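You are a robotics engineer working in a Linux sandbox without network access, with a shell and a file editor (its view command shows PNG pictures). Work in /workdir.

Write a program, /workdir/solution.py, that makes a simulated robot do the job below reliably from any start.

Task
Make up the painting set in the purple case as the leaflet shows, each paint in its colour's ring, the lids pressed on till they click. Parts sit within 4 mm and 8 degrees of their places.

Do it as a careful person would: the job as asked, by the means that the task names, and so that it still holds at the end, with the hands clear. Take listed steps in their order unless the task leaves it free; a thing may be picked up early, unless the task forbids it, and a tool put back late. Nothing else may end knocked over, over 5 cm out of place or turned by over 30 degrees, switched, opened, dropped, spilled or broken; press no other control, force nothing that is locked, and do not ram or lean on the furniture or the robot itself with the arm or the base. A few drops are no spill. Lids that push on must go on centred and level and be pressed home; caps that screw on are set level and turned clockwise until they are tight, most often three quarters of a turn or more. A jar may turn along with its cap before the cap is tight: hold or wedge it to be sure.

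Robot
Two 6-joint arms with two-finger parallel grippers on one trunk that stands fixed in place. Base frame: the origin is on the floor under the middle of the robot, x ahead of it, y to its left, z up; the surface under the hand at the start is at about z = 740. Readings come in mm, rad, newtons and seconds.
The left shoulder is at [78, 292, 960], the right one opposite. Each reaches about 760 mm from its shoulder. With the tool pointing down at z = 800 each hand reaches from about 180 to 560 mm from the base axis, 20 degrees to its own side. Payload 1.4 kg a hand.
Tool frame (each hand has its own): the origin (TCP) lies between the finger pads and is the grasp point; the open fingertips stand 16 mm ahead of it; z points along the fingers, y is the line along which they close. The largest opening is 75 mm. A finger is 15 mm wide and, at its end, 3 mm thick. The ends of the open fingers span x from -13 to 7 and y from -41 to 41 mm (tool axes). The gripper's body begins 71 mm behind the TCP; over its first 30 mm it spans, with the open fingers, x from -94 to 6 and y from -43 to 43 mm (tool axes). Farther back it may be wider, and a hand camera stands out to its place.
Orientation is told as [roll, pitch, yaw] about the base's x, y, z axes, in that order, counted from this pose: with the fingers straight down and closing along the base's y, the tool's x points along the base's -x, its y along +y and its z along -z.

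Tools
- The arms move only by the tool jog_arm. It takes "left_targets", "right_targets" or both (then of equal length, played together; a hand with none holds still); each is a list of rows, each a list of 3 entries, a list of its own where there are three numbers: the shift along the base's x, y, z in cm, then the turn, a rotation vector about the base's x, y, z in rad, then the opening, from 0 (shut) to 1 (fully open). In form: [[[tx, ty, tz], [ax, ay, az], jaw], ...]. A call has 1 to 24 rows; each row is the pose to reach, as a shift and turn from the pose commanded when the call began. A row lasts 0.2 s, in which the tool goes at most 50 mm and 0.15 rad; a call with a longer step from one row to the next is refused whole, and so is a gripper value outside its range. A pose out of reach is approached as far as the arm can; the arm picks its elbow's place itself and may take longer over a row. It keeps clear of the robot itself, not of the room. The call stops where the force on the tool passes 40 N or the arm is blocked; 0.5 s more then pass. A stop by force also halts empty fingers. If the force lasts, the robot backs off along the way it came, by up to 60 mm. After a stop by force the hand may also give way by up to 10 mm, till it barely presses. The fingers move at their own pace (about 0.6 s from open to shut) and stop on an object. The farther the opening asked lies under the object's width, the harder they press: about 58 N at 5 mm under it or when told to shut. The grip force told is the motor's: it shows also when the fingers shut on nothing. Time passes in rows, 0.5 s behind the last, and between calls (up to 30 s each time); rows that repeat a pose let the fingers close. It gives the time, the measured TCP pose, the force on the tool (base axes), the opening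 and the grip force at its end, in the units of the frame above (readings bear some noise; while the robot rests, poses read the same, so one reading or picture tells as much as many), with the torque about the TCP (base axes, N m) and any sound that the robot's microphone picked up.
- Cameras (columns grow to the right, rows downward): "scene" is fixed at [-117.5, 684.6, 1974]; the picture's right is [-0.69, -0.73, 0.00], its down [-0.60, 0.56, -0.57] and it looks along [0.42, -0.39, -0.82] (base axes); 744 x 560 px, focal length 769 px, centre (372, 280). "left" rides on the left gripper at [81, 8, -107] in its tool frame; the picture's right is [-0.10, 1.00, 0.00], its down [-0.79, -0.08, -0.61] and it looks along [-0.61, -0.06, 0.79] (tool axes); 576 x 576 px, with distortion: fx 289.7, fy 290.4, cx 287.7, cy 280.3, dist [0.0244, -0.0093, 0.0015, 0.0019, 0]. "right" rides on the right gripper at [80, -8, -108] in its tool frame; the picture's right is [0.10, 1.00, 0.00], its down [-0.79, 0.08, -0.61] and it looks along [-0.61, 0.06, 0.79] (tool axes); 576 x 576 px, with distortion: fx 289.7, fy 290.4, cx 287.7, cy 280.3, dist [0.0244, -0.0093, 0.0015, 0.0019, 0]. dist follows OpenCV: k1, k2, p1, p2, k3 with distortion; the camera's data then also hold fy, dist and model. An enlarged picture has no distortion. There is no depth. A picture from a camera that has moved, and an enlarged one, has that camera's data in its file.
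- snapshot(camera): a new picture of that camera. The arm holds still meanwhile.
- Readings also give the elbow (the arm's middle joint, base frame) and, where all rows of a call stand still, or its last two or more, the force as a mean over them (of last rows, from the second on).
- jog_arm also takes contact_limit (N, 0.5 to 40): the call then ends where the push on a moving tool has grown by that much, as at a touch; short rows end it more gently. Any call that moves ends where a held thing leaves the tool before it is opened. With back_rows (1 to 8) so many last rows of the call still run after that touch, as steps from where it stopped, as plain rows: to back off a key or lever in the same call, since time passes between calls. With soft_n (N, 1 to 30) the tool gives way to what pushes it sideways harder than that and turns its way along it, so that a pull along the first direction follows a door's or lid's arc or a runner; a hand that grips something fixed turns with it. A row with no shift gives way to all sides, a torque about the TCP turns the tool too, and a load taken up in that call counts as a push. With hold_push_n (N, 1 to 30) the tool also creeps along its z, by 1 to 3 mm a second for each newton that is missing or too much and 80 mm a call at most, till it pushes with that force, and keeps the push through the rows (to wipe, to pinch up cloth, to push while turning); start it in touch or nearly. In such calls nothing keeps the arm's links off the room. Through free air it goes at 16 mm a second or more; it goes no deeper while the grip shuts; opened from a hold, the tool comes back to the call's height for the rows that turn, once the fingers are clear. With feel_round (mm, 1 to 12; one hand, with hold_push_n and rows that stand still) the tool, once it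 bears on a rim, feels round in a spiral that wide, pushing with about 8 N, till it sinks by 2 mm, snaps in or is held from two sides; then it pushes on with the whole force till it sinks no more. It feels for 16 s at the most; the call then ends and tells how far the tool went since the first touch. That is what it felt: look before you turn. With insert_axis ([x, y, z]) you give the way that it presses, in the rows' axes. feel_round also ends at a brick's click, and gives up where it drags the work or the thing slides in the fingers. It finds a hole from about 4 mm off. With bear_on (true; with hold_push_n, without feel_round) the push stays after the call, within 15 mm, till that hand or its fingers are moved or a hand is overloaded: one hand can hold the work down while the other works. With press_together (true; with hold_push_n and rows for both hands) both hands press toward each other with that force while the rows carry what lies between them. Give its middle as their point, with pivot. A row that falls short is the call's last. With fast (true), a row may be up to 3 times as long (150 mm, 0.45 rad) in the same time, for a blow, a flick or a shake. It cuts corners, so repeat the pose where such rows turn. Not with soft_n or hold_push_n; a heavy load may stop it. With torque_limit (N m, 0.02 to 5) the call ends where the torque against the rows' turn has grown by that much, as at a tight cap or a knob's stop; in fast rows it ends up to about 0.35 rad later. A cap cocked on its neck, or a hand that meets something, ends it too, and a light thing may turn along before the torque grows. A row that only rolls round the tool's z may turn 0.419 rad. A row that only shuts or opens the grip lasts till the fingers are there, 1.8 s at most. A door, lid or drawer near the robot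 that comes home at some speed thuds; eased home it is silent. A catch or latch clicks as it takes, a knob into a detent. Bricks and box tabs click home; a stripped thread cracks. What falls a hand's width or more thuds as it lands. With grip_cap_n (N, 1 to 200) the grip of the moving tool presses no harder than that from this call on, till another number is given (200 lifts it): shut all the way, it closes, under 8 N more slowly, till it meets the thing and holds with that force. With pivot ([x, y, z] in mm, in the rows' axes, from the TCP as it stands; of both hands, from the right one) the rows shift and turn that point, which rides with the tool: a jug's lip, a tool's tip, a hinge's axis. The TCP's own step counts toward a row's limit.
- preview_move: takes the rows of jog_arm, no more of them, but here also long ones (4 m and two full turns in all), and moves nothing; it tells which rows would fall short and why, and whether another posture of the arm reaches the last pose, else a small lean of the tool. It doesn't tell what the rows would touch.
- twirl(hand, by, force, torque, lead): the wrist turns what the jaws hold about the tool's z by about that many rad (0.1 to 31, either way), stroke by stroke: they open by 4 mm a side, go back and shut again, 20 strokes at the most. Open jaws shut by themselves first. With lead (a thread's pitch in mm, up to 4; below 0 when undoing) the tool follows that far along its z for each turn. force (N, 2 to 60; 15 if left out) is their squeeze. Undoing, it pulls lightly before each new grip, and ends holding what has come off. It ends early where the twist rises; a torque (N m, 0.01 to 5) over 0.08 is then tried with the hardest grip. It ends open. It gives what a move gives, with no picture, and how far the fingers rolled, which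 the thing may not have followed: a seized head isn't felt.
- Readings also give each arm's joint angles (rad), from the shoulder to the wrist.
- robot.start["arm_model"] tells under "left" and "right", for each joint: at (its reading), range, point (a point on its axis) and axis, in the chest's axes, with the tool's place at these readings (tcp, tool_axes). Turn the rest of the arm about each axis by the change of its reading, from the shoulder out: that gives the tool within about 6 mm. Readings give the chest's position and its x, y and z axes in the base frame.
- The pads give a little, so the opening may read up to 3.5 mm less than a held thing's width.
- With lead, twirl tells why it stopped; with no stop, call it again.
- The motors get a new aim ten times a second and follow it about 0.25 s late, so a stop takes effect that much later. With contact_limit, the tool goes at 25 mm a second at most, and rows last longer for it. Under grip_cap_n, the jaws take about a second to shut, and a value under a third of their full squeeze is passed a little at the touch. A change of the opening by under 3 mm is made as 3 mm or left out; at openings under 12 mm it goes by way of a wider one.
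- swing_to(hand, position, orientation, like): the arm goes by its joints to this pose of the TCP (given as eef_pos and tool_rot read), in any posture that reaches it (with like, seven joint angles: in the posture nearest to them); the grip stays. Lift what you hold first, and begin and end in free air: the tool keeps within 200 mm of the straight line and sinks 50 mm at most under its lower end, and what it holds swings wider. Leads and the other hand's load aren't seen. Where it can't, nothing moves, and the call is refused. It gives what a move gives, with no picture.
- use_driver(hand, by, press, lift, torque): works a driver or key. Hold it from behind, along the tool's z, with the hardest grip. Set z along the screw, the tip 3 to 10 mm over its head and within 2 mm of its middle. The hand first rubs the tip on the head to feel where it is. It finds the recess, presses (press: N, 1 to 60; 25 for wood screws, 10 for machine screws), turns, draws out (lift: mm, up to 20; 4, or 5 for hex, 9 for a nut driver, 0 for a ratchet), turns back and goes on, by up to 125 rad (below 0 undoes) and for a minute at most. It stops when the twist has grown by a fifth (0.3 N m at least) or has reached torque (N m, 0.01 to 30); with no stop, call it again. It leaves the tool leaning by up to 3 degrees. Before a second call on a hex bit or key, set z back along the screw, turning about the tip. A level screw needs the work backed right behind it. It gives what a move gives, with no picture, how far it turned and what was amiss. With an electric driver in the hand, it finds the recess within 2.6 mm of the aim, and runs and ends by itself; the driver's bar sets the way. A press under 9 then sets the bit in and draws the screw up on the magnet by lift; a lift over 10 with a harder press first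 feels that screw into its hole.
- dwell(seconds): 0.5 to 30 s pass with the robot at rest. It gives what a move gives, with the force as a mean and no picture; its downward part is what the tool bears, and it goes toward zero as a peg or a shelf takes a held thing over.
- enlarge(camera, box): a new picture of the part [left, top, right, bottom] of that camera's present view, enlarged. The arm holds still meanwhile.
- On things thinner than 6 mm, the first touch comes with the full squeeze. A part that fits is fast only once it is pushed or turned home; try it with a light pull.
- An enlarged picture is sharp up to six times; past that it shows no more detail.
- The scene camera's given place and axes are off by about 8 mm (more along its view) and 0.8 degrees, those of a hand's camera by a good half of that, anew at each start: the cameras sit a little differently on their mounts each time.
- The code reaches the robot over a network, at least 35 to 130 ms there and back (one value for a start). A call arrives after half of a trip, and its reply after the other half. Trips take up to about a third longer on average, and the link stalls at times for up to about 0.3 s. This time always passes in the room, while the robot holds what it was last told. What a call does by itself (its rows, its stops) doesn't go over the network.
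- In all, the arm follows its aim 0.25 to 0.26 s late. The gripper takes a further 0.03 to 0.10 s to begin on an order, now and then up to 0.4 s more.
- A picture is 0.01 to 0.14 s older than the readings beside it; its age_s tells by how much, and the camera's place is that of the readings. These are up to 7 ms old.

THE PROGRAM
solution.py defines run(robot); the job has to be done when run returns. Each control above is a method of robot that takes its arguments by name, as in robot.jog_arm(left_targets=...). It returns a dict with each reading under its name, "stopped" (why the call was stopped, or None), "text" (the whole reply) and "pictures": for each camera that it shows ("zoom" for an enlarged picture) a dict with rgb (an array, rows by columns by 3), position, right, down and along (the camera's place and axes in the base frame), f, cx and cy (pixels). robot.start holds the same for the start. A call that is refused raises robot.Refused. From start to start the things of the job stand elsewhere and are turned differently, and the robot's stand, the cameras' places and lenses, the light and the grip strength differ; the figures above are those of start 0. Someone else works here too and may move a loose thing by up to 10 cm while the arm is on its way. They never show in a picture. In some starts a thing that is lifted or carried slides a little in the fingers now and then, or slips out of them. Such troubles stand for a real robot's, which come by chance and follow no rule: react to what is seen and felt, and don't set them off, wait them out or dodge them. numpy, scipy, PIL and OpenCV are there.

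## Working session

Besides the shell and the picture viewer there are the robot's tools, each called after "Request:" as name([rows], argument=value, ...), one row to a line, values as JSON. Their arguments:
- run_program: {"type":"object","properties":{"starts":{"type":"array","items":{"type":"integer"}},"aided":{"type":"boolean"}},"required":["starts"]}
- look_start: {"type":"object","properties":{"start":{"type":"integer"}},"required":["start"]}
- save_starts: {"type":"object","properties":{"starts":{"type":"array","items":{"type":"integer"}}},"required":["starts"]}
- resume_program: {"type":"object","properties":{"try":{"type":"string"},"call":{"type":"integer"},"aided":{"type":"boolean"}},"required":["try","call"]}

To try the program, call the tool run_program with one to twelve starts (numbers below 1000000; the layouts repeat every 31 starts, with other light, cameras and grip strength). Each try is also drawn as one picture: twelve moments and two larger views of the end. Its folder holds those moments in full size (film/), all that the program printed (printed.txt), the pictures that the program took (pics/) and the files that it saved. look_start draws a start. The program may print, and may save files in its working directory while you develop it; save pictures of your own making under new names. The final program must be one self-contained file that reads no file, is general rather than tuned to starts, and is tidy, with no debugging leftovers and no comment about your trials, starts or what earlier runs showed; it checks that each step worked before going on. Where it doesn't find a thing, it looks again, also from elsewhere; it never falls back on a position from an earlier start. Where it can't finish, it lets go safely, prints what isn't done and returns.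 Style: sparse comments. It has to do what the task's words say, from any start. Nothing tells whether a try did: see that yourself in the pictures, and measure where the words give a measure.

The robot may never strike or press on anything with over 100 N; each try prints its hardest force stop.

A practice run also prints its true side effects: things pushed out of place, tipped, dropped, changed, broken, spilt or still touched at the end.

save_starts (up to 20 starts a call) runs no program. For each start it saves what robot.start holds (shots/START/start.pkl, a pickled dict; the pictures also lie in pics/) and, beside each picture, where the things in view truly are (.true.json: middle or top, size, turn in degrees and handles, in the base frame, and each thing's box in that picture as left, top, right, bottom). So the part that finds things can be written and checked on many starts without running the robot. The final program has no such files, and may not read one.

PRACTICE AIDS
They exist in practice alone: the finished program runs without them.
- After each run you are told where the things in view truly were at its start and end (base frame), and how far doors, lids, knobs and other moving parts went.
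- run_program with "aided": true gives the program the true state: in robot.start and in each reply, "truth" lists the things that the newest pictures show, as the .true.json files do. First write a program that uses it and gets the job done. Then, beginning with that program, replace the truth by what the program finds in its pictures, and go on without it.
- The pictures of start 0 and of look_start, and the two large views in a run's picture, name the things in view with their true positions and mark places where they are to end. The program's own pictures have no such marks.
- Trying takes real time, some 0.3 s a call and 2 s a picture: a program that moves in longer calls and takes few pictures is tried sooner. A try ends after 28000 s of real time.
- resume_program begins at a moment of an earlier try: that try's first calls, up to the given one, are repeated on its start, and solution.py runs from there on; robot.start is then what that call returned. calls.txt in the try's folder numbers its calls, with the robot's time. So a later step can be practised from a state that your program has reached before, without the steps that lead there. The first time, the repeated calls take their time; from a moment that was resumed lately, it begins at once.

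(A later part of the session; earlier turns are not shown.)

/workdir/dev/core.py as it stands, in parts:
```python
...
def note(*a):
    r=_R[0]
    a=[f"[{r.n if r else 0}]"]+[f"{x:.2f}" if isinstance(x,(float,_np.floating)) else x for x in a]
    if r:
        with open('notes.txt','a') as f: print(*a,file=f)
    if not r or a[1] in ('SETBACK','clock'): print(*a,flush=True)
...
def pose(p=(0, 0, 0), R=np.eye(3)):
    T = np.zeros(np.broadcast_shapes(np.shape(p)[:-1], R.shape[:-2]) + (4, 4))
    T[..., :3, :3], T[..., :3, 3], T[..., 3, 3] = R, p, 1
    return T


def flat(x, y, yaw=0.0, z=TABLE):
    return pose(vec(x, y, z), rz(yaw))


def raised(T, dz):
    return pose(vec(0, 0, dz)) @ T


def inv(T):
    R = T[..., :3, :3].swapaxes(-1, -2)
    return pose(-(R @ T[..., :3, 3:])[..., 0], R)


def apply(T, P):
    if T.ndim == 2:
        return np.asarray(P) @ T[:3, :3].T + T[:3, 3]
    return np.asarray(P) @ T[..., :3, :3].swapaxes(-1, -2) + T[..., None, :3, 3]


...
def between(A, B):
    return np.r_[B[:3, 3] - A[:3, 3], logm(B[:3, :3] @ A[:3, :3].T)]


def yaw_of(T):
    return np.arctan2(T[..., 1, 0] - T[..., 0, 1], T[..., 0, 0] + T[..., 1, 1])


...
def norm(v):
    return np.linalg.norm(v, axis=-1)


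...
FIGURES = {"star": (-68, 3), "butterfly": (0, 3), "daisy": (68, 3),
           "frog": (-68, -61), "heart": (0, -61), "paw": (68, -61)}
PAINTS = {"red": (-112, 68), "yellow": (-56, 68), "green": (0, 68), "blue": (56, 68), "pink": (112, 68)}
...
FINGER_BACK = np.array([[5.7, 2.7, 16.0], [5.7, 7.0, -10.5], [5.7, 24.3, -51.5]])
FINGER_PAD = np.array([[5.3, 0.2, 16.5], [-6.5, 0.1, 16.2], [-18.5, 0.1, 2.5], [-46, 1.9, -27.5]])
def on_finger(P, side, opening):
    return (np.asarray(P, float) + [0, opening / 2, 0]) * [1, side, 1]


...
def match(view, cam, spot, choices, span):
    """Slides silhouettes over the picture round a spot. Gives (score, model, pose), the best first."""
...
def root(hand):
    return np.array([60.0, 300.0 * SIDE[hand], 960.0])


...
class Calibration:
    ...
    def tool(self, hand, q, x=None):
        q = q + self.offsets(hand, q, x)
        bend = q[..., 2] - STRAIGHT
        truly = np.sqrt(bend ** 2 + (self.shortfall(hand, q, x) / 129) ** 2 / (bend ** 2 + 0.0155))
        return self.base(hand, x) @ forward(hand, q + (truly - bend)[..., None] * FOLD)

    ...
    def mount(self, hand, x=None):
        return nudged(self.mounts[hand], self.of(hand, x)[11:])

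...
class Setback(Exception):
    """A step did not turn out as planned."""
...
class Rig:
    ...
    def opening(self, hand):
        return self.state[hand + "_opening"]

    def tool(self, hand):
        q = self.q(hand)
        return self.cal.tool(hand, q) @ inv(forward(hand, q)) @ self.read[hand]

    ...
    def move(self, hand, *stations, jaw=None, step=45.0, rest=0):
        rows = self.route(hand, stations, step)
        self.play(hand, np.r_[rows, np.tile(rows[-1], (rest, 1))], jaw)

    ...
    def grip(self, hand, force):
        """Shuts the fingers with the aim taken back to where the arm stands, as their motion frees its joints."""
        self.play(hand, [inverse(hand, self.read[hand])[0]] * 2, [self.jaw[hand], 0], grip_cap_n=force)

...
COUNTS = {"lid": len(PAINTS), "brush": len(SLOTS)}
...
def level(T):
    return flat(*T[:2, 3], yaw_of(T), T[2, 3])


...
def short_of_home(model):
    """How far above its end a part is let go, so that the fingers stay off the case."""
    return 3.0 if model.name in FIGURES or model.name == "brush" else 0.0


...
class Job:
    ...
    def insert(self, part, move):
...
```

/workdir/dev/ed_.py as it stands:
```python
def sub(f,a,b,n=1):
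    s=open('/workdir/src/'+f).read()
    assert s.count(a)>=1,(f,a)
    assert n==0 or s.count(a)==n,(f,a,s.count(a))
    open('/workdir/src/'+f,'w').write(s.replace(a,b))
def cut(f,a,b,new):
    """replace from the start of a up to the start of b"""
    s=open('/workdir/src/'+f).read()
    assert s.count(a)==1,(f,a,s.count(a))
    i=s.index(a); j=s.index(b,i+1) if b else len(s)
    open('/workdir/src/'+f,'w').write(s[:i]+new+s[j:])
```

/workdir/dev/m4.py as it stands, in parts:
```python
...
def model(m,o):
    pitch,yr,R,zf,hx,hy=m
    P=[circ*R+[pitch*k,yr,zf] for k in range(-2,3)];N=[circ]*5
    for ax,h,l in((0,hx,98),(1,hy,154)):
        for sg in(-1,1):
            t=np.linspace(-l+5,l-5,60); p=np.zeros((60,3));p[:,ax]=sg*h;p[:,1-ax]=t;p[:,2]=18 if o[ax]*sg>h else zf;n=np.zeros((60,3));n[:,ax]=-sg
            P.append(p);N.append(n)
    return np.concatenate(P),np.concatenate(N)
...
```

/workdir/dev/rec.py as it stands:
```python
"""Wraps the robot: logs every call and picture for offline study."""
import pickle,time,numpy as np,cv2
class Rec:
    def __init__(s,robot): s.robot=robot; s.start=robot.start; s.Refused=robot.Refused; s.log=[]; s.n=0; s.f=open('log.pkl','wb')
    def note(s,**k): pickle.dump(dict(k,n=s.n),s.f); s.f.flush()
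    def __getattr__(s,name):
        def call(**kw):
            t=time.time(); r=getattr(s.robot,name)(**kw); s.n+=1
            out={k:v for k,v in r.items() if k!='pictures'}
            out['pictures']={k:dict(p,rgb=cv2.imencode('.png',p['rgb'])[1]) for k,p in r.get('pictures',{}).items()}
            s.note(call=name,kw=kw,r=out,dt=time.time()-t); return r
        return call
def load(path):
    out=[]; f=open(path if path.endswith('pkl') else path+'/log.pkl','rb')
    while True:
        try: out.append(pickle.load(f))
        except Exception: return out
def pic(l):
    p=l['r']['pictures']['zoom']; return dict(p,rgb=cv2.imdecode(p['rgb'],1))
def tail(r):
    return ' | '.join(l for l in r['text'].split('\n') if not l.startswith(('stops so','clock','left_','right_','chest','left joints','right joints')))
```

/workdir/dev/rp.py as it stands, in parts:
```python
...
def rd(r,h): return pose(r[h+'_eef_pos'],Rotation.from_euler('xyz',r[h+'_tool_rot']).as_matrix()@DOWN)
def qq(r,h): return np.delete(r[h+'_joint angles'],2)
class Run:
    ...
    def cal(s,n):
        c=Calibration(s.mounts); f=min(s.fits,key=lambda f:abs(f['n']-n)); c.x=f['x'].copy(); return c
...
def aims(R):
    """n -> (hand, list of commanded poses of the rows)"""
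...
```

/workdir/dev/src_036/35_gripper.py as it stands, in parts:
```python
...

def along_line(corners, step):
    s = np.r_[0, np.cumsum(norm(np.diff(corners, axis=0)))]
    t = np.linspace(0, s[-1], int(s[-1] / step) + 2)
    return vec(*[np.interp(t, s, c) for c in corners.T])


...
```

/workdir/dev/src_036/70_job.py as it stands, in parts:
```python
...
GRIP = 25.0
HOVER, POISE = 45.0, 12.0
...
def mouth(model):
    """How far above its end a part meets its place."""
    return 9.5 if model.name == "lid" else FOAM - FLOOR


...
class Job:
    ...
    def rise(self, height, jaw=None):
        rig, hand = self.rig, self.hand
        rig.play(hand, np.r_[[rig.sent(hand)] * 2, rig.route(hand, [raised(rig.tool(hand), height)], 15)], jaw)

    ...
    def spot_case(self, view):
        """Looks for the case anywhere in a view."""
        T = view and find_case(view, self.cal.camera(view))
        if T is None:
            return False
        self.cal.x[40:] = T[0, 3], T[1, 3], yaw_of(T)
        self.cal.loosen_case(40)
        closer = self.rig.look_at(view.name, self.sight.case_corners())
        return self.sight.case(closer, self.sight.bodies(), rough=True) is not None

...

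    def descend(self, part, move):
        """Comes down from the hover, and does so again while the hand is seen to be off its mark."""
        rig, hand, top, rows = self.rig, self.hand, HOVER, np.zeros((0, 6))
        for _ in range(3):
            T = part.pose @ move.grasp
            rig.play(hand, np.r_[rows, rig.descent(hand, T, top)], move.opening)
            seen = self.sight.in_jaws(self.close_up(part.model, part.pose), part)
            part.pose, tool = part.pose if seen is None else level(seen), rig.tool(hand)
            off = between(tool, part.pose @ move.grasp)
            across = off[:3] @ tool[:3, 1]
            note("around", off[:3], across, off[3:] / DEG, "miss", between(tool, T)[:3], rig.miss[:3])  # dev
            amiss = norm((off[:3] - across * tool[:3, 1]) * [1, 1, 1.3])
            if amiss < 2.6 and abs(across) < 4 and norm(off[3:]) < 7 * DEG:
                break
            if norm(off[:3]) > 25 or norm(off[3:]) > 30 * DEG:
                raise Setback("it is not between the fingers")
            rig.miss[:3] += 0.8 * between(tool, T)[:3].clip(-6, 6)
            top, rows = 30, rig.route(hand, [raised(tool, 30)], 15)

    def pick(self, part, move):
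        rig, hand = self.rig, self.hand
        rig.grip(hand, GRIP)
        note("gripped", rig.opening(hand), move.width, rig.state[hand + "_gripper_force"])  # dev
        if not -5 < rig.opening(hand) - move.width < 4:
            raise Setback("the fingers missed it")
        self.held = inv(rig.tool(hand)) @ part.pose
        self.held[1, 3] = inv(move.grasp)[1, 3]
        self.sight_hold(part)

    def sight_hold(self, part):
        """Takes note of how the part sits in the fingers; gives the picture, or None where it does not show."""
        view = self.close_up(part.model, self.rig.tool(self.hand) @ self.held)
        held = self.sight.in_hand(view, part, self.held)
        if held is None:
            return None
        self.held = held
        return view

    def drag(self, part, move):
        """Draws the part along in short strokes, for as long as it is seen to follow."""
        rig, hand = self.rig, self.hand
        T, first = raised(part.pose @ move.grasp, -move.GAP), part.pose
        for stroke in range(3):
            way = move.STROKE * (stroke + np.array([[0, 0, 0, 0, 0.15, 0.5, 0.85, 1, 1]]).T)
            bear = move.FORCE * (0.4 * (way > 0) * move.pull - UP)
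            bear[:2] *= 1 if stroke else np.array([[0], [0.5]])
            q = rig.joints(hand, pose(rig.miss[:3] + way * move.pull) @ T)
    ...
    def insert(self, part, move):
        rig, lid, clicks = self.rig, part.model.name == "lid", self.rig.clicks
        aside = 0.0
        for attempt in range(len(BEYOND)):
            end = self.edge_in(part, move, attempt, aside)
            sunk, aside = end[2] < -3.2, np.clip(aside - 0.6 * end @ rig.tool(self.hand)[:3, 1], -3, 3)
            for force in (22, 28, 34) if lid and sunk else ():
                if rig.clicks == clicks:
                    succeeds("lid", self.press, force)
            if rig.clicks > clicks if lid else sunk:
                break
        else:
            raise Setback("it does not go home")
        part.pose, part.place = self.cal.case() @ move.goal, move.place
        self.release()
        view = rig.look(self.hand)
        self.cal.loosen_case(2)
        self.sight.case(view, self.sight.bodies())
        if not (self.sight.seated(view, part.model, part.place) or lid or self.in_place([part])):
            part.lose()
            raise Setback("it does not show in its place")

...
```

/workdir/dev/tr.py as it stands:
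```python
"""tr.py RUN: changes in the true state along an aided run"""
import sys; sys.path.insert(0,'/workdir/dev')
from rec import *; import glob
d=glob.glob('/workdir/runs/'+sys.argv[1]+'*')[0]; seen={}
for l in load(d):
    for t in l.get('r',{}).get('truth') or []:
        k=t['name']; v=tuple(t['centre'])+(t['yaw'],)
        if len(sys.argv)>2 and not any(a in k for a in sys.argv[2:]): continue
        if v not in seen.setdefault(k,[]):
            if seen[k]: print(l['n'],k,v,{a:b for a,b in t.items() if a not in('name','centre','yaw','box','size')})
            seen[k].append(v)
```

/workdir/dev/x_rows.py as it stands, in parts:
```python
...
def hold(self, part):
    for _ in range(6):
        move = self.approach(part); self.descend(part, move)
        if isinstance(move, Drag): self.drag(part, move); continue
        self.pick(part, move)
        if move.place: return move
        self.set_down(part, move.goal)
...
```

```bash
cd /workdir && cat > dev/fh.py <<'E'
"""fh.py PREFIX: for figure strokes, the fingertips' height over the part's foot and the depth reached"""
import sys,re; sys.path.insert(0,'/workdir/dev')
from rp import *
for d in sorted(glob.glob('/workdir/runs/'+sys.argv[1]+'*')):
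    R=Run(d.split('/')[-1]); out=[]
    for l in open(d+'/notes.txt'):
        m=re.match(r'\[(\d+)\] EDGE (\w+) u \[(.*?)\] end \[(.*?)\]',l)
        if not m or m[2] not in FIGURES: continue
        n=int(m[1]); end=np.array(m[4].split(),float); r=R.L[n]['r']; h='left' if 'left_targets' in R.L[n]['kw'] else 'right'
        f=[f for f in R.fits if f['n']<n and f['name']==m[2]][-1]; c=R.cal(f['n'])
        held=inv(f['cam']@inv(c.mount(h)))@f['pose']; o=r[h+'_opening']
        tips=[apply(inv(held),on_finger(np.r_[FINGER_PAD,FINGER_BACK],s,o))[:,2].min() for s in (1,-1)]
        t=[x for x in r.get('truth') or [] if m[2] in x['name']]
        print(d[-7:],n,m[2],'tips',np.array(tips),'end z',end[2],'true',t and (t[0]['centre'][2]-765,t[0]['tilt']),'open',o,'F',r[h+'_force'])
E
python3 dev/fh.py 030 > /tmp/fh.txt; grep -c . /tmp/fh.txt; grep -E "start(39|32|43|59)" /tmp/fh.txt | cut -c1-130
```

```text
119
start32 53 heart tips [9.9 9.6] end z -7.5 true (-8.0, 0) open 52.0 F [2.7, -1.4, 0.0]
start32 68 frog tips [6.1 6.2] end z -5.4 true (-4.0, 3) open 36.1 F [0.2, 0.0, 2.3]
start32 83 paw tips [7.1 3.1] end z -2.4 true (-2.0, 1) open 45.0 F [-4.6, 2.7, 3.7]
start32 87 paw tips [7.  3.1] end z -1.7 true (-2.0, 1) open 45.0 F [-3.5, 2.3, 3.5]
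start32 91 paw tips [6.9 3.1] end z -1.9 true (-2.0, 1) open 45.0 F [-4.7, 3.0, 3.2]
start32 95 paw tips [6.9 3. ] end z -1.9 true (-2.0, 1) open 45.0 F [4.5, -3.6, 2.5]
start32 99 paw tips [6.8 3.1] end z -2.2 true (-2.0, 1) open 45.0 F [-7.6, 5.7, 3.6]
start32 103 paw tips [6.8 3.1] end z -2.3 true (-2.0, 1) open 45.0 F [-3.7, 2.6, 3.0]
start32 129 paw tips [7.  7.1] end z -6.2 true (-5.0, 0) open 40.8 F [-4.6, 2.3, 2.0]
start32 146 butterfly tips [7.2 6.9] end z -5.5 true (-5.0, 0) open 50.7 F [-3.1, 0.5, 2.1]
start32 160 star tips [8.8 9.1] end z -7.9 true (-5.0, 1) open 41.6 F [-3.6, 3.5, 0.2]
start32 173 daisy tips [6.7 6.9] end z -6.2 true (-6.0, 1) open 38.7 F [-4.0, 2.7, 0.1]
start39 61 heart tips [7.  6.9] end z -7.2 true (-6.0, 1) open 52.6 F [-4.8, 2.1, 0.9]
start39 74 star tips [8.5 8.7] end z -8.0 true (-5.0, 1) open 41.3 F [-8.4, 8.4, 2.0]
start39 88 daisy tips [7.5 7.5] end z -7.0 true (-6.0, 1) open 38.6 F [-1.1, 1.5, 1.6]
start39 108 paw tips [1.2 0.9] end z -0.4 true (0.0, 1) open 44.9 F [-11.1, -5.5, 4.1]
start39 112 paw tips [1.  0.8] end z 0.3 true (0.0, 1) open 44.9 F [-9.5, -6.5, 4.1]
start39 116 paw tips [1.1 1.2] end z 0.7 true (0.0, 1) open 44.9 F [7.0, 4.6, 3.8]
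start39 120 paw tips [1.  1.1] end z 0.4 true (0.0, 1) open 44.9 F [2.5, 2.8, 3.5]
start39 124 paw tips [0.9 1.4] end z 0.2 true (0.0, 2) open 44.9 F [-5.2, -2.4, 3.9]
start39 128 paw tips [0.9 1.2] end z 1.0 true (1.0, 2) open 44.9 F [3.2, 2.3, 2.8]
start39 157 paw tips [2.2 2.2] end z -0.9 true (0.0, 0) open 44.9 F [-4.1, -1.9, 2.2]
start39 161 paw tips [2.2 2.3] end z -0.5 true (0.0, 1) open 44.9 F [6.7, 3.3, 2.7]
start39 165 paw tips [2.2 2.4] end z -1.0 true (0.0, 1) open 44.9 F [-3.3, -2.8, 1.1]
start39 169 paw tips [1.9 2.2] end z -0.5 true (0.0, 1) open 44.9 F [2.5, 0.6, 2.5]
start39 173 paw tips [2.1 2.3] end z -1.0 true (0.0, 1) open 44.9 F [-2.6, -2.6, 1.3]
start39 177 paw tips [2.1 2.4] end z -0.8 true (0.0, 1) open 44.9 F [2.2, 0.3, 2.6]
start39 204 paw tips [3.  2.4] end z -1.2 true (-1.0, 1) open 46.0 F [1.8, 1.0, 3.0]
start39 208 paw tips [2.4 2.5] end z -1.4 true (0.0, 1) open 46.0 F [-4.5, -1.9, 2.2]
start39 212 paw tips [2.4 2.1] end z -1.0 true (-1.0, 0) open 46.0 F [7.5, 4.1, 1.1]
start39 216 paw tips [2.7 2.5] end z -1.7 true (-1.0, 1) open 46.0 F [5.8, 3.0, 5.1]
start39 220 paw tips [2.5 2.2] end z -1.5 true (-1.0, 1) open 46.0 F [-2.0, -0.5, 1.7]
start39 224 paw tips [1.8 1.8] end z -0.9 true (0.0, 1) open 46.0 F [-4.4, -1.5, 3.5]
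start39 245 frog tips [7.9 7.9] end z -6.5 true (-7.0, 0) open 42.9 F [5.3, -5.1, -0.7]
start39 262 butterfly tips [6.6 7.1] end z -6.3 true (-6.0, 0) open 38.6 F [-3.7, 4.4, 0.4]
start39 281 paw tips [2.7 2.6] end z -1.9 true (-1.0, 1) open 45.6 F [-1.2, 0.5, 1.8]
start39 285 paw tips [2.6 2.7] end z -2.5 true (-1.0, 1) open 45.6 F [-10.4, -5.8, 4.1]
start39 289 paw tips [2.6 2.7] end z -2.6 true (-1.0, 0) open 45.6 F [3.5, 0.8, 3.1]
start39 293 paw tips [2.6 2.7] end z -2.3 true (-1.0, 1) open 45.6 F [3.1, 2.0, 4.2]
start39 297 paw tips [2.6 2.8] end z -1.3 true (0.0, 0) open 45.6 F [-4.2, -2.5, 3.0]
start39 301 paw tips [2.5 2.7] end z -1.8 true (0.0, 2) open 45.6 F [-5.4, -2.5, 3.8]
start39 328 paw tips [6.3 6.2] end z -4.7 true (-4.0, 1) open 46.0 F [3.4, 1.8, 1.9]
start43 54 paw tips [5.2 5.3] end z -7.1 true (-6.0, 1) open 44.7 F [0.0, 2.5, 1.8]
start43 69 daisy tips [7.2 4.6] end z -5.3 true (-5.0, 2) open 39.1 F [1.4, 0.1, 2.1]
start43 82 star tips [8.5 8.9] end z -8.5 true (-6.0, 1) open 41.4 F [3.5, -5.3, -1.8]
start43 99 frog tips [4.7 4.7] end z -5.6 true (-5.0, 2) open 43.5 F [-0.8, -1.4, 3.2]
start43 113 heart tips [6.3 6. ] end z -6.5 true (-6.0, 1) open 50.4 F [2.7, -3.6, 0.9]
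start43 127 butterfly tips [-0.2  0.2] end z -1.1 true (0.0, 1) open 53.1 F [1.0, 0.2, 4.0]
start43 131 butterfly tips [-0.1  0.4] end z -1.0 true (0.0, 0) open 53.1 F [0.0, 0.9, 5.1]
start43 135 butterfly tips [0.  0.6] end z -1.6 true (0.0, 1) open 53.1 F [-4.6, 3.0, 5.5]
start43 139 butterfly tips [-0.2  0.2] end z -1.2 true (0.0, 1) open 53.1 F [-2.5, -0.4, 5.2]
start43 143 butterfly tips [-0.3  0.2] end z -1.0 true (0.0, 0) open 53.1 F [-1.0, 0.4, 4.8]
start43 147 butterfly tips [-0.3  0.2] end z -1.3 true (-1.0, 1) open 53.1 F [2.2, -1.3, 6.1]
start43 175 butterfly tips [5.6 6. ] end z -6.6 true (-6.0, 0) open 51.7 F [-3.7, 2.9, -0.6]
start59 53 star tips [13.  13.4] end z -9.3 true (-8.0, 1) open 41.5 F [1.9, -0.7, 1.0]
start59 68 frog tips [8.3 8. ] end z -7.3 true (-7.0, 3) open 36.0 F [-0.9, 1.3, 1.9]
start59 83 paw tips [10.  10.3] end z -7.9 true (-7.0, 1) open 44.2 F [-1.1, -0.3, 1.2]
start59 100 daisy tips [7.7 7. ] end z -7.5 true (-7.0, 1) open 38.8 F [-4.5, 1.3, 3.1]
start59 114 heart tips [0.5 6.3] end z -1.7 true (-1.0, 0) open 51.3 F [1.2, -1.2, 7.2]
start59 118 heart tips [0.5 6.3] end z -1.6 true (-1.0, 0) open 51.3 F [2.0, -3.3, 7.6]
start59 122 heart tips [0.5 6.1] end z -0.9 true (0.0, 2) open 51.3 F [-2.6, 1.7, 6.4]
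start59 126 heart tips [0.7 6.3] end z -0.4 true (0.0, 0) open 51.3 F [-1.7, 1.5, 5.1]
start59 130 heart tips [0.7 6.3] end z -1.5 true (-1.0, 0) open 51.3 F [2.2, -3.6, 7.9]
start59 134 heart tips [0.8 6.4] end z -1.8 true (-1.0, 1) open 51.3 F [1.9, -1.7, 6.8]
start59 161 heart tips [3.7 8.9] end z -3.9 true (-4.0, 2) open 53.4 F [-2.0, -0.4, 4.4]
start59 174 butterfly tips [6.4 6.4] end z -6.1 true (-6.0, 0) open 51.3 F [3.3, -1.1, 0.3]
```

```bash
cd /workdir && cat > dev/gz.py <<'E'
"""gz.py PREFIX: how the hand moves while it grips"""
import sys,re; sys.path.insert(0,'/workdir/dev')
from rp import *
rows=[]
for d in sorted(glob.glob('/workdir/runs/'+sys.argv[1]+'*')):
    R=Run(d.split('/')[-1]); A=aims(R); name=None
    for l in open(d+'/notes.txt'):
        m=re.match(r'\[(\d+)\] PLAN (\w+) \[.*?\] (\w+) ([-\d.]+)',l)
        if m: name,tilt=m[2],float(m[4])
        m=re.match(r'\[(\d+)\] around \[(.*?)\]',l)
        if m: off=np.array(m[2].split(),float)
        m=re.match(r'\[(\d+)\] gripped',l)
        if not m: continue
        n=int(m[1]); h='left' if 'left_targets' in R.L[n]['kw'] else 'right'
        a,b=rd(R.L[n-1]['r'],h),rd(R.L[n]['r'],h); x=between(a,b); dq=(qq(R.L[n]['r'],h)-qq(R.L[n-1]['r'],h))*1000
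        f=[f for f in R.fits if f['n']>n][0]; c=R.cal(f['n']); held=inv(f['cam']@inv(c.mount(h)))@f['pose']; o=R.L[n]['r'][h+'_opening']
        tips=[apply(inv(held),on_finger(np.r_[FINGER_PAD,FINGER_BACK],s,o))[:,2].min() for s in (1,-1)]
        kind='fig' if name in FIGURES else 'pot' if name in PAINTS else name
        rows.append((kind,x[2],min(tips),off[2]))
        if x[2]<-2 or (kind=='fig' and min(tips)<5): print(d[-7:],n,name,h,tilt,'r',round(norm((a[:3,3]-root(h))[:2])),'off z',off[2],'moved',x[:3],'dq',dq,'tips',np.array(tips),'jaw',R.L[n-1]['r'][h+'_opening'],o)
for k in ('fig','pot','lid','brush'):
    a=np.array([r[1:] for r in rows if r[0]==k]); print(k,len(a),'dz',np.percentile(a[:,0],[0,10,50,90,100]),'tips',np.percentile(a[:,1],[0,10,50,90,100]),'off',np.percentile(a[:,2],[0,10,50,90,100]))
E
python3 dev/gz.py 030 | cut -c1-210
```

```text
start29 210 red left 45.0 r 610 off z -1.5 moved [-1.5  2.8 -3.9] dq [  2. -12.  42. -26.   0.   5.] tips [8.7 9.5] jaw 44.9 29.3
start29 230 blue right 0.0 r 485 off z 0.1 moved [-3.1 -0.4 -2.6] dq [ 0. -4. 19. -7.  0.  0.] tips [8.5 8.4] jaw 43.9 28.8
start30 222 red right 34.0 r 602 off z -1.5 moved [-1.5 -0.8 -2.6] dq [ 0.  0.  9. -5.  4.  2.] tips [11.1 11.1] jaw 42.9 28.9
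start32 77 paw left 34.0 r 366 off z 0.7 moved [0.5 0.  0. ] dq [ 0.  3. -5.  5.  0. -2.] tips [7.1 3. ] jaw 60.1 45.2
start39 102 paw right 34.0 r 573 off z 0.9 moved [-0.3 -3.4 -4.2] dq [-4. -2. 19. -9. -2.  0.] tips [1.2 0.8] jaw 60.1 44.9
start39 152 paw right 27.0 r 585 off z 0.7 moved [-0.6 -3.  -2. ] dq [ 0. -5. 14. -2. -1.  1.] tips [2.3 2.1] jaw 60.1 44.9
start39 199 paw right 27.0 r 580 off z -0.9 moved [-1.7 -2.9 -3.4] dq [  0.  -9.  28. -12.   0.   0.] tips [2.1 2.1] jaw 62.8 46.0
start39 276 paw right 27.0 r 580 off z 0.7 moved [ 0.  -1.7 -2.2] dq [ 0. -2. 10. -5. -2.  0.] tips [2.9 2.7] jaw 60.1 45.6
start41 282 star left 45.0 r 616 off z 1.5 moved [0.1 0.1 0.1] dq [ 0.  0. -1.  1.  0.  2.] tips [-2.7 -4.7] jaw 56.8 41.3
start41 302 star left 45.0 r 622 off z -0.7 moved [ 0.4  0.3 -0.1] dq [ 0.  2. -3.  2.  0.  0.] tips [6.9 4.9] jaw 56.6 41.3
start43 93 frog left 10.0 r 515 off z -0.3 moved [-0.2  0.6 -0.6] dq [-2.  0.  3. -4. -2.  1.] tips [4.6 4.4] jaw 58.5 43.5
start43 121 butterfly left 19.0 r 541 off z 0.0 moved [-1.9  2.5 -4.9] dq [ -1.  -3.  24. -14.   0.   0.] tips [-0.1  0.1] jaw 68.5 53.1
start43 228 yellow right 0.0 r 528 off z -1.4 moved [-4.7  0.2 -3.4] dq [ -3.  -9.  30. -14.  -2.  -2.] tips [9.3 9.4] jaw 45.6 29.0
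start59 108 heart left 0.0 r 417 off z 0.4 moved [-0.9  0.6 -0.7] dq [-1.  0.  5. -2. -1.  0.] tips [1.4 6.9] jaw 66.0 51.3
start59 155 heart left 0.0 r 424 off z -1.0 moved [-0.4  0.1 -0.5] dq [ 0.  1.  2. -3.  0. -1.] tips [4.5 9.7] jaw 68.0 53.4
fig 85 dz [-4.9 -0.8  0.2  1.   2.2] tips [-4.7  4.4  7.   8.5 12.9] off [-1.9 -1.4 -0.4  0.7  1.5]
pot 60 dz [-3.9 -1.7  0.   0.6  3.2] tips [ 8.4 10.3 11.6 12.8 15.7] off [-1.7 -1.5 -0.2  0.5  1.6]
lid 57 dz [-1.6 -1.   0.1  0.9  2.3] tips [0.4 1.2 2.8 4.3 6.7] off [-1.9 -1.4 -0.5  0.5  1.8]
brush 24 dz [-0.7 -0.3  0.1  0.4  2. ] tips [-2.8 -0.6  0.7  2.1  2.3] off [-1.9 -1.3 -0.6  0.3  0.4]
```

```bash
cd /workdir/dev && python3 - <<'E'
from ed_ import *
sub("35_gripper.py", '''def along_line(corners, step):''', '''def finger_room(held, opening):
    """How far the fingers stay above the foot of a part that they hold."""
    corners = np.concatenate([on_finger(np.r_[FINGER_PAD, FINGER_BACK], side, opening) for side in (-1, 1)])
    return apply(inv(held), corners)[:, 2].min()


def along_line(corners, step):''')
sub("70_job.py", '''                if T is None:
                    raise Setback("it is not where it was")
''', '''                if T is None:
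                    part.tried.append(hover[:3, :3])
                    raise Setback("it is not where it was")
''')
sub("70_job.py", '''    def descend(self, part, move):
        """Comes down from the hover, and does so again while the hand is seen to be off its mark."""
        rig, hand, top, rows = self.rig, self.hand, HOVER, np.zeros((0, 6))
''', '''    def descend(self, part, move, top=HOVER):
        """Comes down from the hover, and does so again while the hand is seen to be off its mark."""
        rig, hand, rows = self.rig, self.hand, np.zeros((0, 6))
''')
cut("70_job.py", '''    def pick(self, part, move):''', '''    def sight_hold(self, part):''', '''    def pick(self, part, move):
        """Grips the part, and does so again higher up where the fingers would meet the foam too soon."""
        rig, hand = self.rig, self.hand
        for left in (2, 1, 0):
            rig.grip(hand, GRIP)
            note("gripped", rig.opening(hand), move.width, rig.state[hand + "_gripper_force"])  # dev
            if not -5 < rig.opening(hand) - move.width < 4:
                raise Setback("the fingers missed it")
            self.held = inv(rig.tool(hand)) @ part.pose
            self.held[1, 3] = inv(move.grasp)[1, 3]
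            self.sight_hold(part)
            lack = self.lack_of_room(part) if move.place and left else 0
            if lack <= 0:
                return
            note("REGRIP", part.model.name, lack)  # dev
            part.pose = flat(*level(rig.tool(hand) @ self.held)[:2, 3], yaw_of(rig.tool(hand) @ self.held), part.pose[2, 3])
            self.held, move.grasp = None, raised(move.grasp, min(0.7 * lack + 1.2, 4))
            self.rise(30, move.opening)
            self.descend(part, move, 30)

    def lack_of_room(self, part):
        """By how many mm the fingers sit too low on the held part to take it far enough into its hole."""
        if part.model.name in COUNTS:
            return 0.0
        return mouth(part.model) - short_of_home(part.model) - finger_room(self.held, self.rig.opening(self.hand))

''')
sub("70_job.py", '''            if rig.clicks > clicks if lid else sunk:
                break
''', '''            if rig.clicks > clicks if lid else sunk:
                break
            if self.lack_of_room(part) > 1.5:
                raise Setback("the fingers sit too low on it")
''')
E
sed -n '/def pick/,/def sight_hold/p' ../src/70_job.py; cat ed_.py
```

```text
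    def pick(self, part, move):
        """Grips the part, and does so again higher up where the fingers would meet the foam too soon."""
        rig, hand = self.rig, self.hand
        for left in (2, 1, 0):
            rig.grip(hand, GRIP)
            note("gripped", rig.opening(hand), move.width, rig.state[hand + "_gripper_force"])  # dev
            if not -5 < rig.opening(hand) - move.width < 4:
                raise Setback("the fingers missed it")
            self.held = inv(rig.tool(hand)) @ part.pose
            self.held[1, 3] = inv(move.grasp)[1, 3]
            self.sight_hold(part)
            lack = self.lack_of_room(part) if move.place and left else 0
            if lack <= 0:
                return
            note("REGRIP", part.model.name, lack)  # dev
            part.pose = flat(*level(rig.tool(hand) @ self.held)[:2, 3], yaw_of(rig.tool(hand) @ self.held), part.pose[2, 3])
            self.held, move.grasp = None, raised(move.grasp, min(0.7 * lack + 1.2, 4))
            self.rise(30, move.opening)
            self.descend(part, move, 30)

    def lack_of_room(self, part):
        """By how many mm the fingers sit too low on the held part to take it far enough into its hole."""
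        if part.model.name in COUNTS:
            return 0.0
        return mouth(part.model) - short_of_home(part.model) - finger_room(self.held, self.rig.opening(self.hand))

    def sight_hold(self, part):
def sub(f,a,b,n=1):
    s=open('/workdir/src/'+f).read()
    assert s.count(a)>=1,(f,a)
    assert n==0 or s.count(a)==n,(f,a,s.count(a))
    open('/workdir/src/'+f,'w').write(s.replace(a,b))
def cut(f,a,b,new):
    """replace from the start of a up to the start of b"""
    s=open('/workdir/src/'+f).read()
    assert s.count(a)==1,(f,a,s.count(a))
    i=s.index(a); j=s.index(b,i+1) if b else len(s)
    open('/workdir/src/'+f,'w').write(s[:i]+new+s[j:])
```

```bash
cd /workdir && head -60 runs/030_start24/notes.txt | cut -c1-170; grep -n -E "butterfly|SETBACK" runs/030_start24/notes.txt | cut -c1-170 | head -50
```

```text
[4] case scene 823 0.86 0.25
[7] case left 816 0.85 0.79
[9] case left 817 0.91 0.74
[11] case left 810 0.97 1.00
[13] case left 714 0.81 0.92
[15] case left 902 0.91 1.08
[20] case right 851 0.88 0.39
[22] case right 851 0.90 0.97
[24] case right 783 0.87 0.63
[26] case right 792 0.92 0.82
[28] case right 776 0.97 1.27
[40] scan scene lost ['star', 'butterfly', 'daisy', 'frog', 'heart', 'paw', 'red', 'green', 'blue', 'lid', 'lid', 'lid', 'lid', 'brush', 'brush']
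[40] scan scene lost ['star', 'butterfly', 'daisy', 'frog', 'heart', 'paw', 'red', 'green', 'lid', 'lid', 'lid', 'lid', 'brush', 'brush']
[40] scan scene lost ['butterfly', 'paw', 'red', 'green', 'lid', 'lid', 'lid', 'lid']
[40] scan scene lost ['butterfly', 'paw', 'green', 'lid', 'lid']
[40] scan scene lost ['butterfly', 'paw', 'green', 'lid', 'lid']
[40] scan scene lost ['butterfly', 'green', 'lid', 'lid']
[40] scan scene lost ['butterfly', 'green', 'lid', 'lid']
[40] scan scene lost ['butterfly', 'green', 'lid', 'lid']
[40] scan scene lost ['butterfly', 'green', 'lid', 'lid']
[43] scan right lost ['butterfly', 'green', 'lid', 'lid']
[43] seated butterfly [0. 0. 0.] [0. 0. 0.] 0.00 0.00 0.00
[45] scan right lost ['butterfly', 'green', 'lid', 'lid']
[45] seated butterfly [0. 0. 0.] [0. 0. 0.] 0.00 0.00 0.00
[51] closer lid [185.4  47.1 734.8] 0.75 ('lid', np.float64(0.9732360041317241))
[51] scan left lost ['butterfly', 'green', 'lid']
[51] seated butterfly [-1.7  0.3 -0.3] [-0.3 -0.1 -3.5] 0.17 0.45 -0.52
[57] closer lid [187.8 -70.5 736. ] 0.80 ('lid', np.float64(0.9851933663238119))
[58] closer green [276.2 -98.3 741.3] 0.75 ('green', np.float64(0.8741543913104393))
[58] scan right lost ['butterfly']
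[58] seated butterfly [0. 0. 0.] [0. 0. 0.] 0.00 0.00 0.00
[60] scan right lost ['butterfly']
[60] seated butterfly [0. 0. 0.] [0. 0. 0.] 0.00 0.00 0.00
[65] scan left lost ['butterfly']
[65] seated butterfly [0. 0. 0.] [0. 0. 0.] 0.00 0.00 0.00
[67] scan left lost ['butterfly']
[67] seated butterfly [0. 0. 0.] [0. 0. 0.] 0.00 0.00 0.00
[72] scan right lost ['butterfly']
[72] seated butterfly [0. 0. 0.] [0. 0. 0.] 0.00 0.00 0.00
[74] scan right lost ['butterfly']
[74] seated butterfly [0. 0. 0.] [0. 0. 0.] 0.00 0.00 0.00
[79] scan left lost ['butterfly']
[79] seated butterfly [0. 0. 0.] [0. 0. 0.] 0.00 0.00 0.00
[81] scan left lost ['butterfly']
[81] seated butterfly [0. 0. 0.] [0. 0. 0.] 0.00 0.00 0.00
[83] scan left lost ['butterfly']
[83] seated butterfly [0.2 1.8 0.1] [-0.7 -0.   0.8] 0.77 0.30 -0.10
[85] scan left lost ['butterfly']
[85] seated butterfly [0. 0. 0.] [0. 0. 0.] 0.00 0.00 0.00
[87] scan left lost ['butterfly']
[87] seated butterfly [0. 0. 0.] [0. 0. 0.] 0.00 0.00 0.00
[89] scan left lost ['butterfly']
[89] seated butterfly [ 0.4  1.  -0.1] [-0.5  0.3 -3. ] 0.18 1.00 -0.93
[91] scan left lost ['butterfly']
[91] seated butterfly [0. 0. 0.] [0. 0. 0.] 0.00 0.00 0.00
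[93] scan left lost ['butterfly']
[93] seated butterfly [-4.8  2.5 -0.9] [-1.9 -5.4 -0.2] 0.50 1.00 -0.96
[93] SETBACK butterfly it was not found
[94] PLAN frog [216.2 534.6] left 0.00 frog 0.03
[96] lying frog [ 2.6 -0.5  2.4] 736.87 0.95 0.95 1.00
12:[40] scan scene lost ['star', 'butterfly', 'daisy', 'frog', 'heart', 'paw', 'red', 'green', 'blue', 'lid', 'lid', 'lid', 'lid', 'brush', 'brush']
13:[40] scan scene lost ['star', 'butterfly', 'daisy', 'frog', 'heart', 'paw', 'red', 'green', 'lid', 'lid', 'lid', 'lid', 'brush', 'brush']
14:[40] scan scene lost ['butterfly', 'paw', 'red', 'green', 'lid', 'lid', 'lid', 'lid']
15:[40] scan scene lost ['butterfly', 'paw', 'green', 'lid', 'lid']
16:[40] scan scene lost ['butterfly', 'paw', 'green', 'lid', 'lid']
17:[40] scan scene lost ['butterfly', 'green', 'lid', 'lid']
18:[40] scan scene lost ['butterfly', 'green', 'lid', 'lid']
19:[40] scan scene lost ['butterfly', 'green', 'lid', 'lid']
20:[40] scan scene lost ['butterfly', 'green', 'lid', 'lid']
21:[43] scan right lost ['butterfly', 'green', 'lid', 'lid']
22:[43] seated butterfly [0. 0. 0.] [0. 0. 0.] 0.00 0.00 0.00
23:[45] scan right lost ['butterfly', 'green', 'lid', 'lid']
24:[45] seated butterfly [0. 0. 0.] [0. 0. 0.] 0.00 0.00 0.00
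26:[51] scan left lost ['butterfly', 'green', 'lid']
27:[51] seated butterfly [-1.7  0.3 -0.3] [-0.3 -0.1 -3.5] 0.17 0.45 -0.52
30:[58] scan right lost ['butterfly']
31:[58] seated butterfly [0. 0. 0.] [0. 0. 0.] 0.00 0.00 0.00
32:[60] scan right lost ['butterfly']
33:[60] seated butterfly [0. 0. 0.] [0. 0. 0.] 0.00 0.00 0.00
34:[65] scan left lost ['butterfly']
35:[65] seated butterfly [0. 0. 0.] [0. 0. 0.] 0.00 0.00 0.00
36:[67] scan left lost ['butterfly']
37:[67] seated butterfly [0. 0. 0.] [0. 0. 0.] 0.00 0.00 0.00
38:[72] scan right lost ['butterfly']
39:[72] seated butterfly [0. 0. 0.] [0. 0. 0.] 0.00 0.00 0.00
40:[74] scan right lost ['butterfly']
41:[74] seated butterfly [0. 0. 0.] [0. 0. 0.] 0.00 0.00 0.00
42:[79] scan left lost ['butterfly']
43:[79] seated butterfly [0. 0. 0.] [0. 0. 0.] 0.00 0.00 0.00
44:[81] scan left lost ['butterfly']
45:[81] seated butterfly [0. 0. 0.] [0. 0. 0.] 0.00 0.00 0.00
46:[83] scan left lost ['butterfly']
47:[83] seated butterfly [0.2 1.8 0.1] [-0.7 -0.   0.8] 0.77 0.30 -0.10
48:[85] scan left lost ['butterfly']
49:[85] seated butterfly [0. 0. 0.] [0. 0. 0.] 0.00 0.00 0.00
50:[87] scan left lost ['butterfly']
51:[87] seated butterfly [0. 0. 0.] [0. 0. 0.] 0.00 0.00 0.00
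52:[89] scan left lost ['butterfly']
53:[89] seated butterfly [ 0.4  1.  -0.1] [-0.5  0.3 -3. ] 0.18 1.00 -0.93
54:[91] scan left lost ['butterfly']
55:[91] seated butterfly [0. 0. 0.] [0. 0. 0.] 0.00 0.00 0.00
56:[93] scan left lost ['butterfly']
57:[93] seated butterfly [-4.8  2.5 -0.9] [-1.9 -5.4 -0.2] 0.50 1.00 -0.96
58:[93] SETBACK butterfly it was not found
75:[111] SETBACK paw it is not where it was
77:[115] scan left lost ['butterfly']
79:[117] SETBACK paw it is not where it was
81:[121] scan left lost ['butterfly']
142:[181] scan left lost ['butterfly']
143:[181] seated butterfly [-0.  -0.1 -0. ] [-0.2  0.   0. ] 0.11 0.45 -0.52
```

```bash
cd /workdir && cat dev/ph.py; python3 dev/ph.py 030_start24:51 030_start24:65 030_start24:67 030_start24:79 030_start24:115 030_start24:181; grep -n butterfly runs/030_start24/notes.txt | grep -v -E "seated|lost" | head
```

```text
"""ph.py RUN:n ... : pictures with what is hidden tinted"""
import sys; sys.path.insert(0,'/workdir/dev')
from rp import *
ims=[]; RS={}
for a in sys.argv[1:]:
    r,n=a.split(':'); n=int(n); R=RS.setdefault(r,None) or Run(r); RS[r]=R
    while R.L[n]['call']!='enlarge': n-=1
    cal=R.cal(n); v=R.view(n,cal); cam=cal.camera(v); im=(255*(v.rgb/255.)**0.7).astype(np.uint8)
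    m=behind_platform(cam[:3,3],v.rays(cam,vec(*np.meshgrid(*map(np.arange,v.size)))))
    im[m]=im[m]*0.6+[100,0,0]; im[v.hidden>0]=im[v.hidden>0]*0.6+[0,0,100]
    print(a,n,v.name,cam[:3,3],'base',cal.x[6:9],cal.x[23:26],'scene',cal.x[34:37], 'white',v.white)
    cv2.putText(im,a[4:]+f' {n}',(5,25),0,.9,(255,255,0),2); ims.append(im)
mont(ims,cols=4,h=380)
030_start24:51 51 left [ 196.9  180.1 1038.3] base [11.3  4.1 -3.1] [-5.2  0.4  0.9] scene [-1.5 -0.8  6.1] white [5.2 5.2 5.2]
030_start24:65 65 left [462.4 406.8 920.8] base [11.3  4.1 -3.1] [-5.2  0.4  0.9] scene [-1.5 -0.8  6.1] white [5.5 5.5 5.4]
030_start24:67 67 left [ 182.5  437.3 1038.4] base [11.3  4.1 -3.1] [-5.2  0.4  0.9] scene [-1.5 -0.8  6.1] white [5.6 5.5 5.5]
030_start24:79 79 left [465.1 218.4 921.7] base [11.3  4.1 -3.1] [-5.2  0.4  0.9] scene [-1.5 -0.8  6.1] white [5.5 5.4 5.4]
030_start24:115 115 left [437.3 428.6 997.3] base [11.2  3.5 -3. ] [-5.6  0.6  0.9] scene [-1.4 -0.6  6.1] white [5.5 5.5 5.4]
030_start24:181 181 left [ 199.3  179.8 1036.2] base [10.9  3.5 -3.2] [-6.5  0.6  0.9] scene [-1.  -0.6  6.1] white [5.4 5.3 5.3]
58:[93] SETBACK butterfly it was not found
170:[231] closer butterfly [191.3 286.3 737.9] 0.79 ('butterfly', np.float64(0.9286909918728758))
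172:[231] PLAN butterfly [191.8 283.1] left 14.00 butterfly 9.43
173:[236] lying butterfly [ 0.8  0.8 -0.4] 739.06 0.95 0.97 0.17
174:[237] lying butterfly [-0.1  0.1  0.2] 739.23 0.95 0.97 0.17
175:[237] PLAN butterfly [192.5 284.1] left 26.00 None 20.68
176:[239] lying butterfly [ 0.2 -0.7 -0. ] 739.19 0.89 0.89 1.00
177:[240] lying butterfly [-0.   0.1  0.3] 739.46 0.89 0.89 1.00
178:[240] PLAN butterfly [192.7 283.4] left 26.00 None 12.68
179:[242] confirm butterfly [-0.3  0.5 -0.1] [ 0.5 -0.5  0.1] 0.86 0.59 1.00
```

View /tmp/m.png

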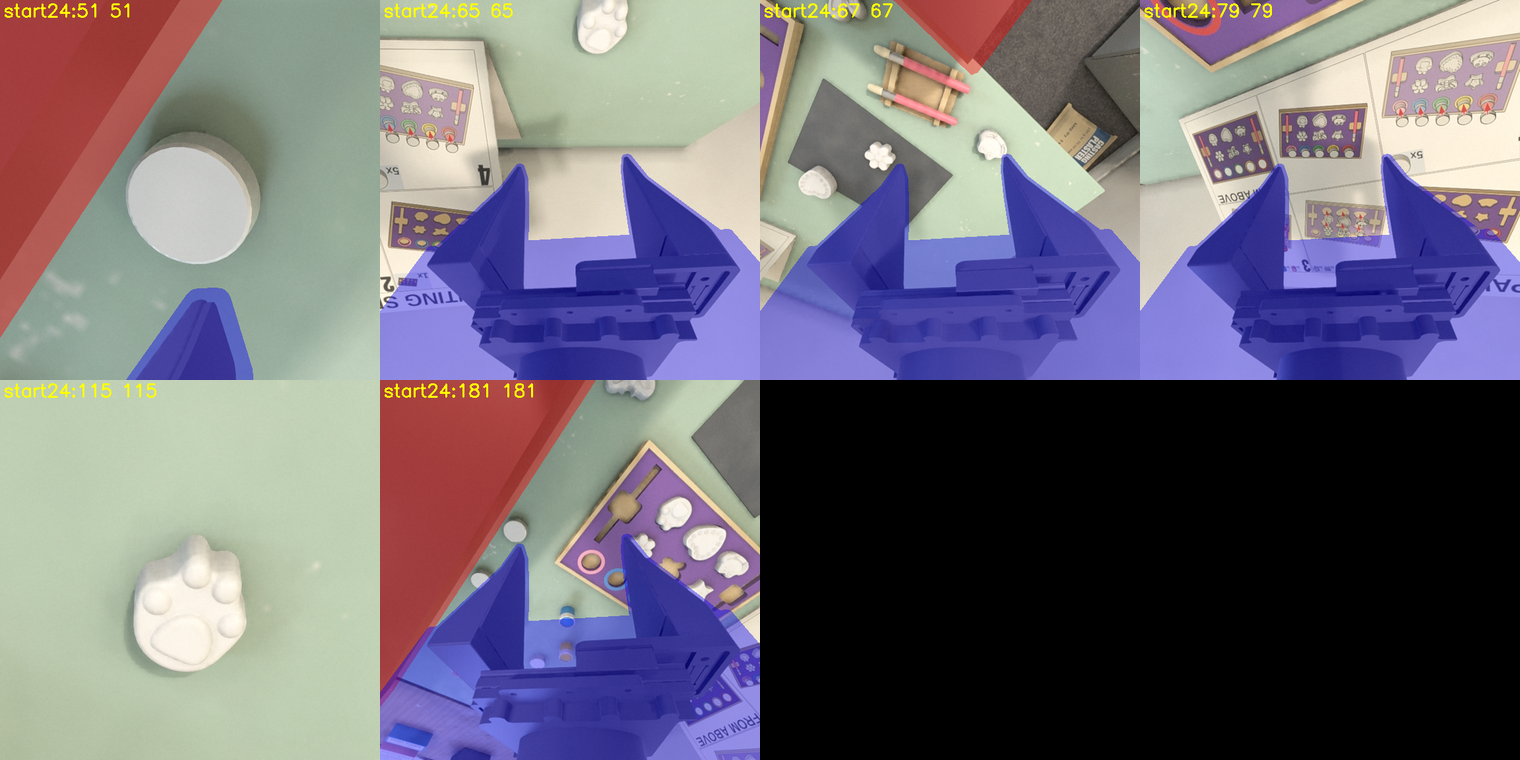

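```bash
cd /workdir && sed -n 72,100p runs/030_start24/notes.txt | cut -c1-170; python3 dev/tr.py 030_start24 paw | head -5 | cut -c1-150; python3 dev/ph.py 030_start24:111 030_start24:114 030_start24:117 030_start24:121
```

```text
[108] case left 398 0.83 0.44
[108] seated frog [-1.   0.8 -0.2] [0.3 0.  1.6] 0.96 1.00 1.00
[108] PLAN paw [581.7 461.3] left 19.00 paw 0.14
[111] SETBACK paw it is not where it was
[115] closer paw [586.1 461.7 735.9] 0.94 ('paw', np.float64(0.9338965929183243))
[115] scan left lost ['butterfly']
[115] PLAN paw [584.4 461.2] left 19.00 paw 0.24
[117] SETBACK paw it is not where it was
[121] closer paw [645.3 508.2 731.3] 0.83 ('paw', np.float64(0.9328264195178423))
[121] scan left lost ['butterfly']
[121] PLAN paw [639.1 505.5] left 45.00 paw 4.86
[123] lying paw [ 0.9 -2.8  1.9] 739.74 0.91 0.91 1.00
[124] lying paw [-0.2  0.1  0. ] 739.79 0.92 0.92 1.00
[124] PLAN paw [639.8 502.8] left 45.00 paw 4.47
[126] confirm paw [0.7 0.5 0.3] [-0.4  0.1  0.1] 0.64 0.56 1.00
[126] around [ 1.3  2.1 -0.5] 2.51 [ 0.3 -0.4  0.2] miss [ 0.6  1.6 -0.8] [ 0.9 -0.1  1.2]
[127] gripped 39.60 40.95 21.00
[128] in hand [-1.6  0.6  0.3] [-0.9 -0.8 -1.2] 0.82 0.56 2
[128] sides [0.3 inf]
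[131] in hand [-0.2 -0.6  0.1] [-0.7 -0.4 -0.6] 0.80 0.73 2
[132] case left 305 0.76 0.80
[132] poise [2.9 0.9 0.3] [ 0.8 -0.   0.4] miss [ 0.8 -0.6  0.6]
[133] EDGE paw u [0.4 0.9] end [ 0.5  0.  -6.7] [ 0.1 -0.1 -0. ]
[135] case left 245 0.70 1.75
[135] seated paw [0.7 2.2 0.2] [-0.6 -0.6  1.1] 0.95 1.00 1.00
[135] PLAN star [413.2 460.4] left 0.00 star 0.92
[138] lying star [ 1.8 -2.  -2.2] 741.18 0.91 0.92 1.00
[139] lying star [-0.2  0.4  0.6] 741.82 0.91 0.91 1.00
[139] PLAN star [414.8 458.8] left 0.00 star 0.92
116 chunky plaster paw (627.0, 496.0, 749.0, 89.0) {'tilt': 0, 'foot_top_z': [740.0, 758.0]}
117 chunky plaster paw (631.0, 500.0, 749.0, 89.0) {'tilt': 0, 'foot_top_z': [740.0, 758.0]}
118 chunky plaster paw (637.0, 504.0, 749.0, 89.0) {'tilt': 0, 'foot_top_z': [740.0, 758.0]}
127 chunky plaster paw (635.0, 502.0, 749.0, 89.0) {'tilt': 0, 'foot_top_z': [740.0, 758.0]}
129 chunky plaster paw (350.0, 209.0, 786.0, -177.0) {'tilt': 11, 'foot_top_z': [771.0, 800.0]}
030_start24:111 111 left [481.1 410.1 881.3] base [11.2  3.5 -3. ] [-5.6  0.6  0.9] scene [-1.4 -0.6  6.1] white [5.5 5.5 5.4]
030_start24:114 114 left [437.3 428.5 997.3] base [11.2  3.5 -3. ] [-5.6  0.6  0.9] scene [-1.4 -0.6  6.1] white [5.6 5.5 5.5]
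030_start24:117 117 left [490.  521.6 880.3] base [11.2  3.5 -3. ] [-5.6  0.6  0.9] scene [-1.4 -0.6  6.1] white [5.5 5.4 5.4]
030_start24:121 121 left [ 420.7  426.1 1033.6] base [11.2  3.5 -3. ] [-5.6  0.6  0.9] scene [-1.4 -0.6  6.1] white [5.5 5.4 5.4]
```

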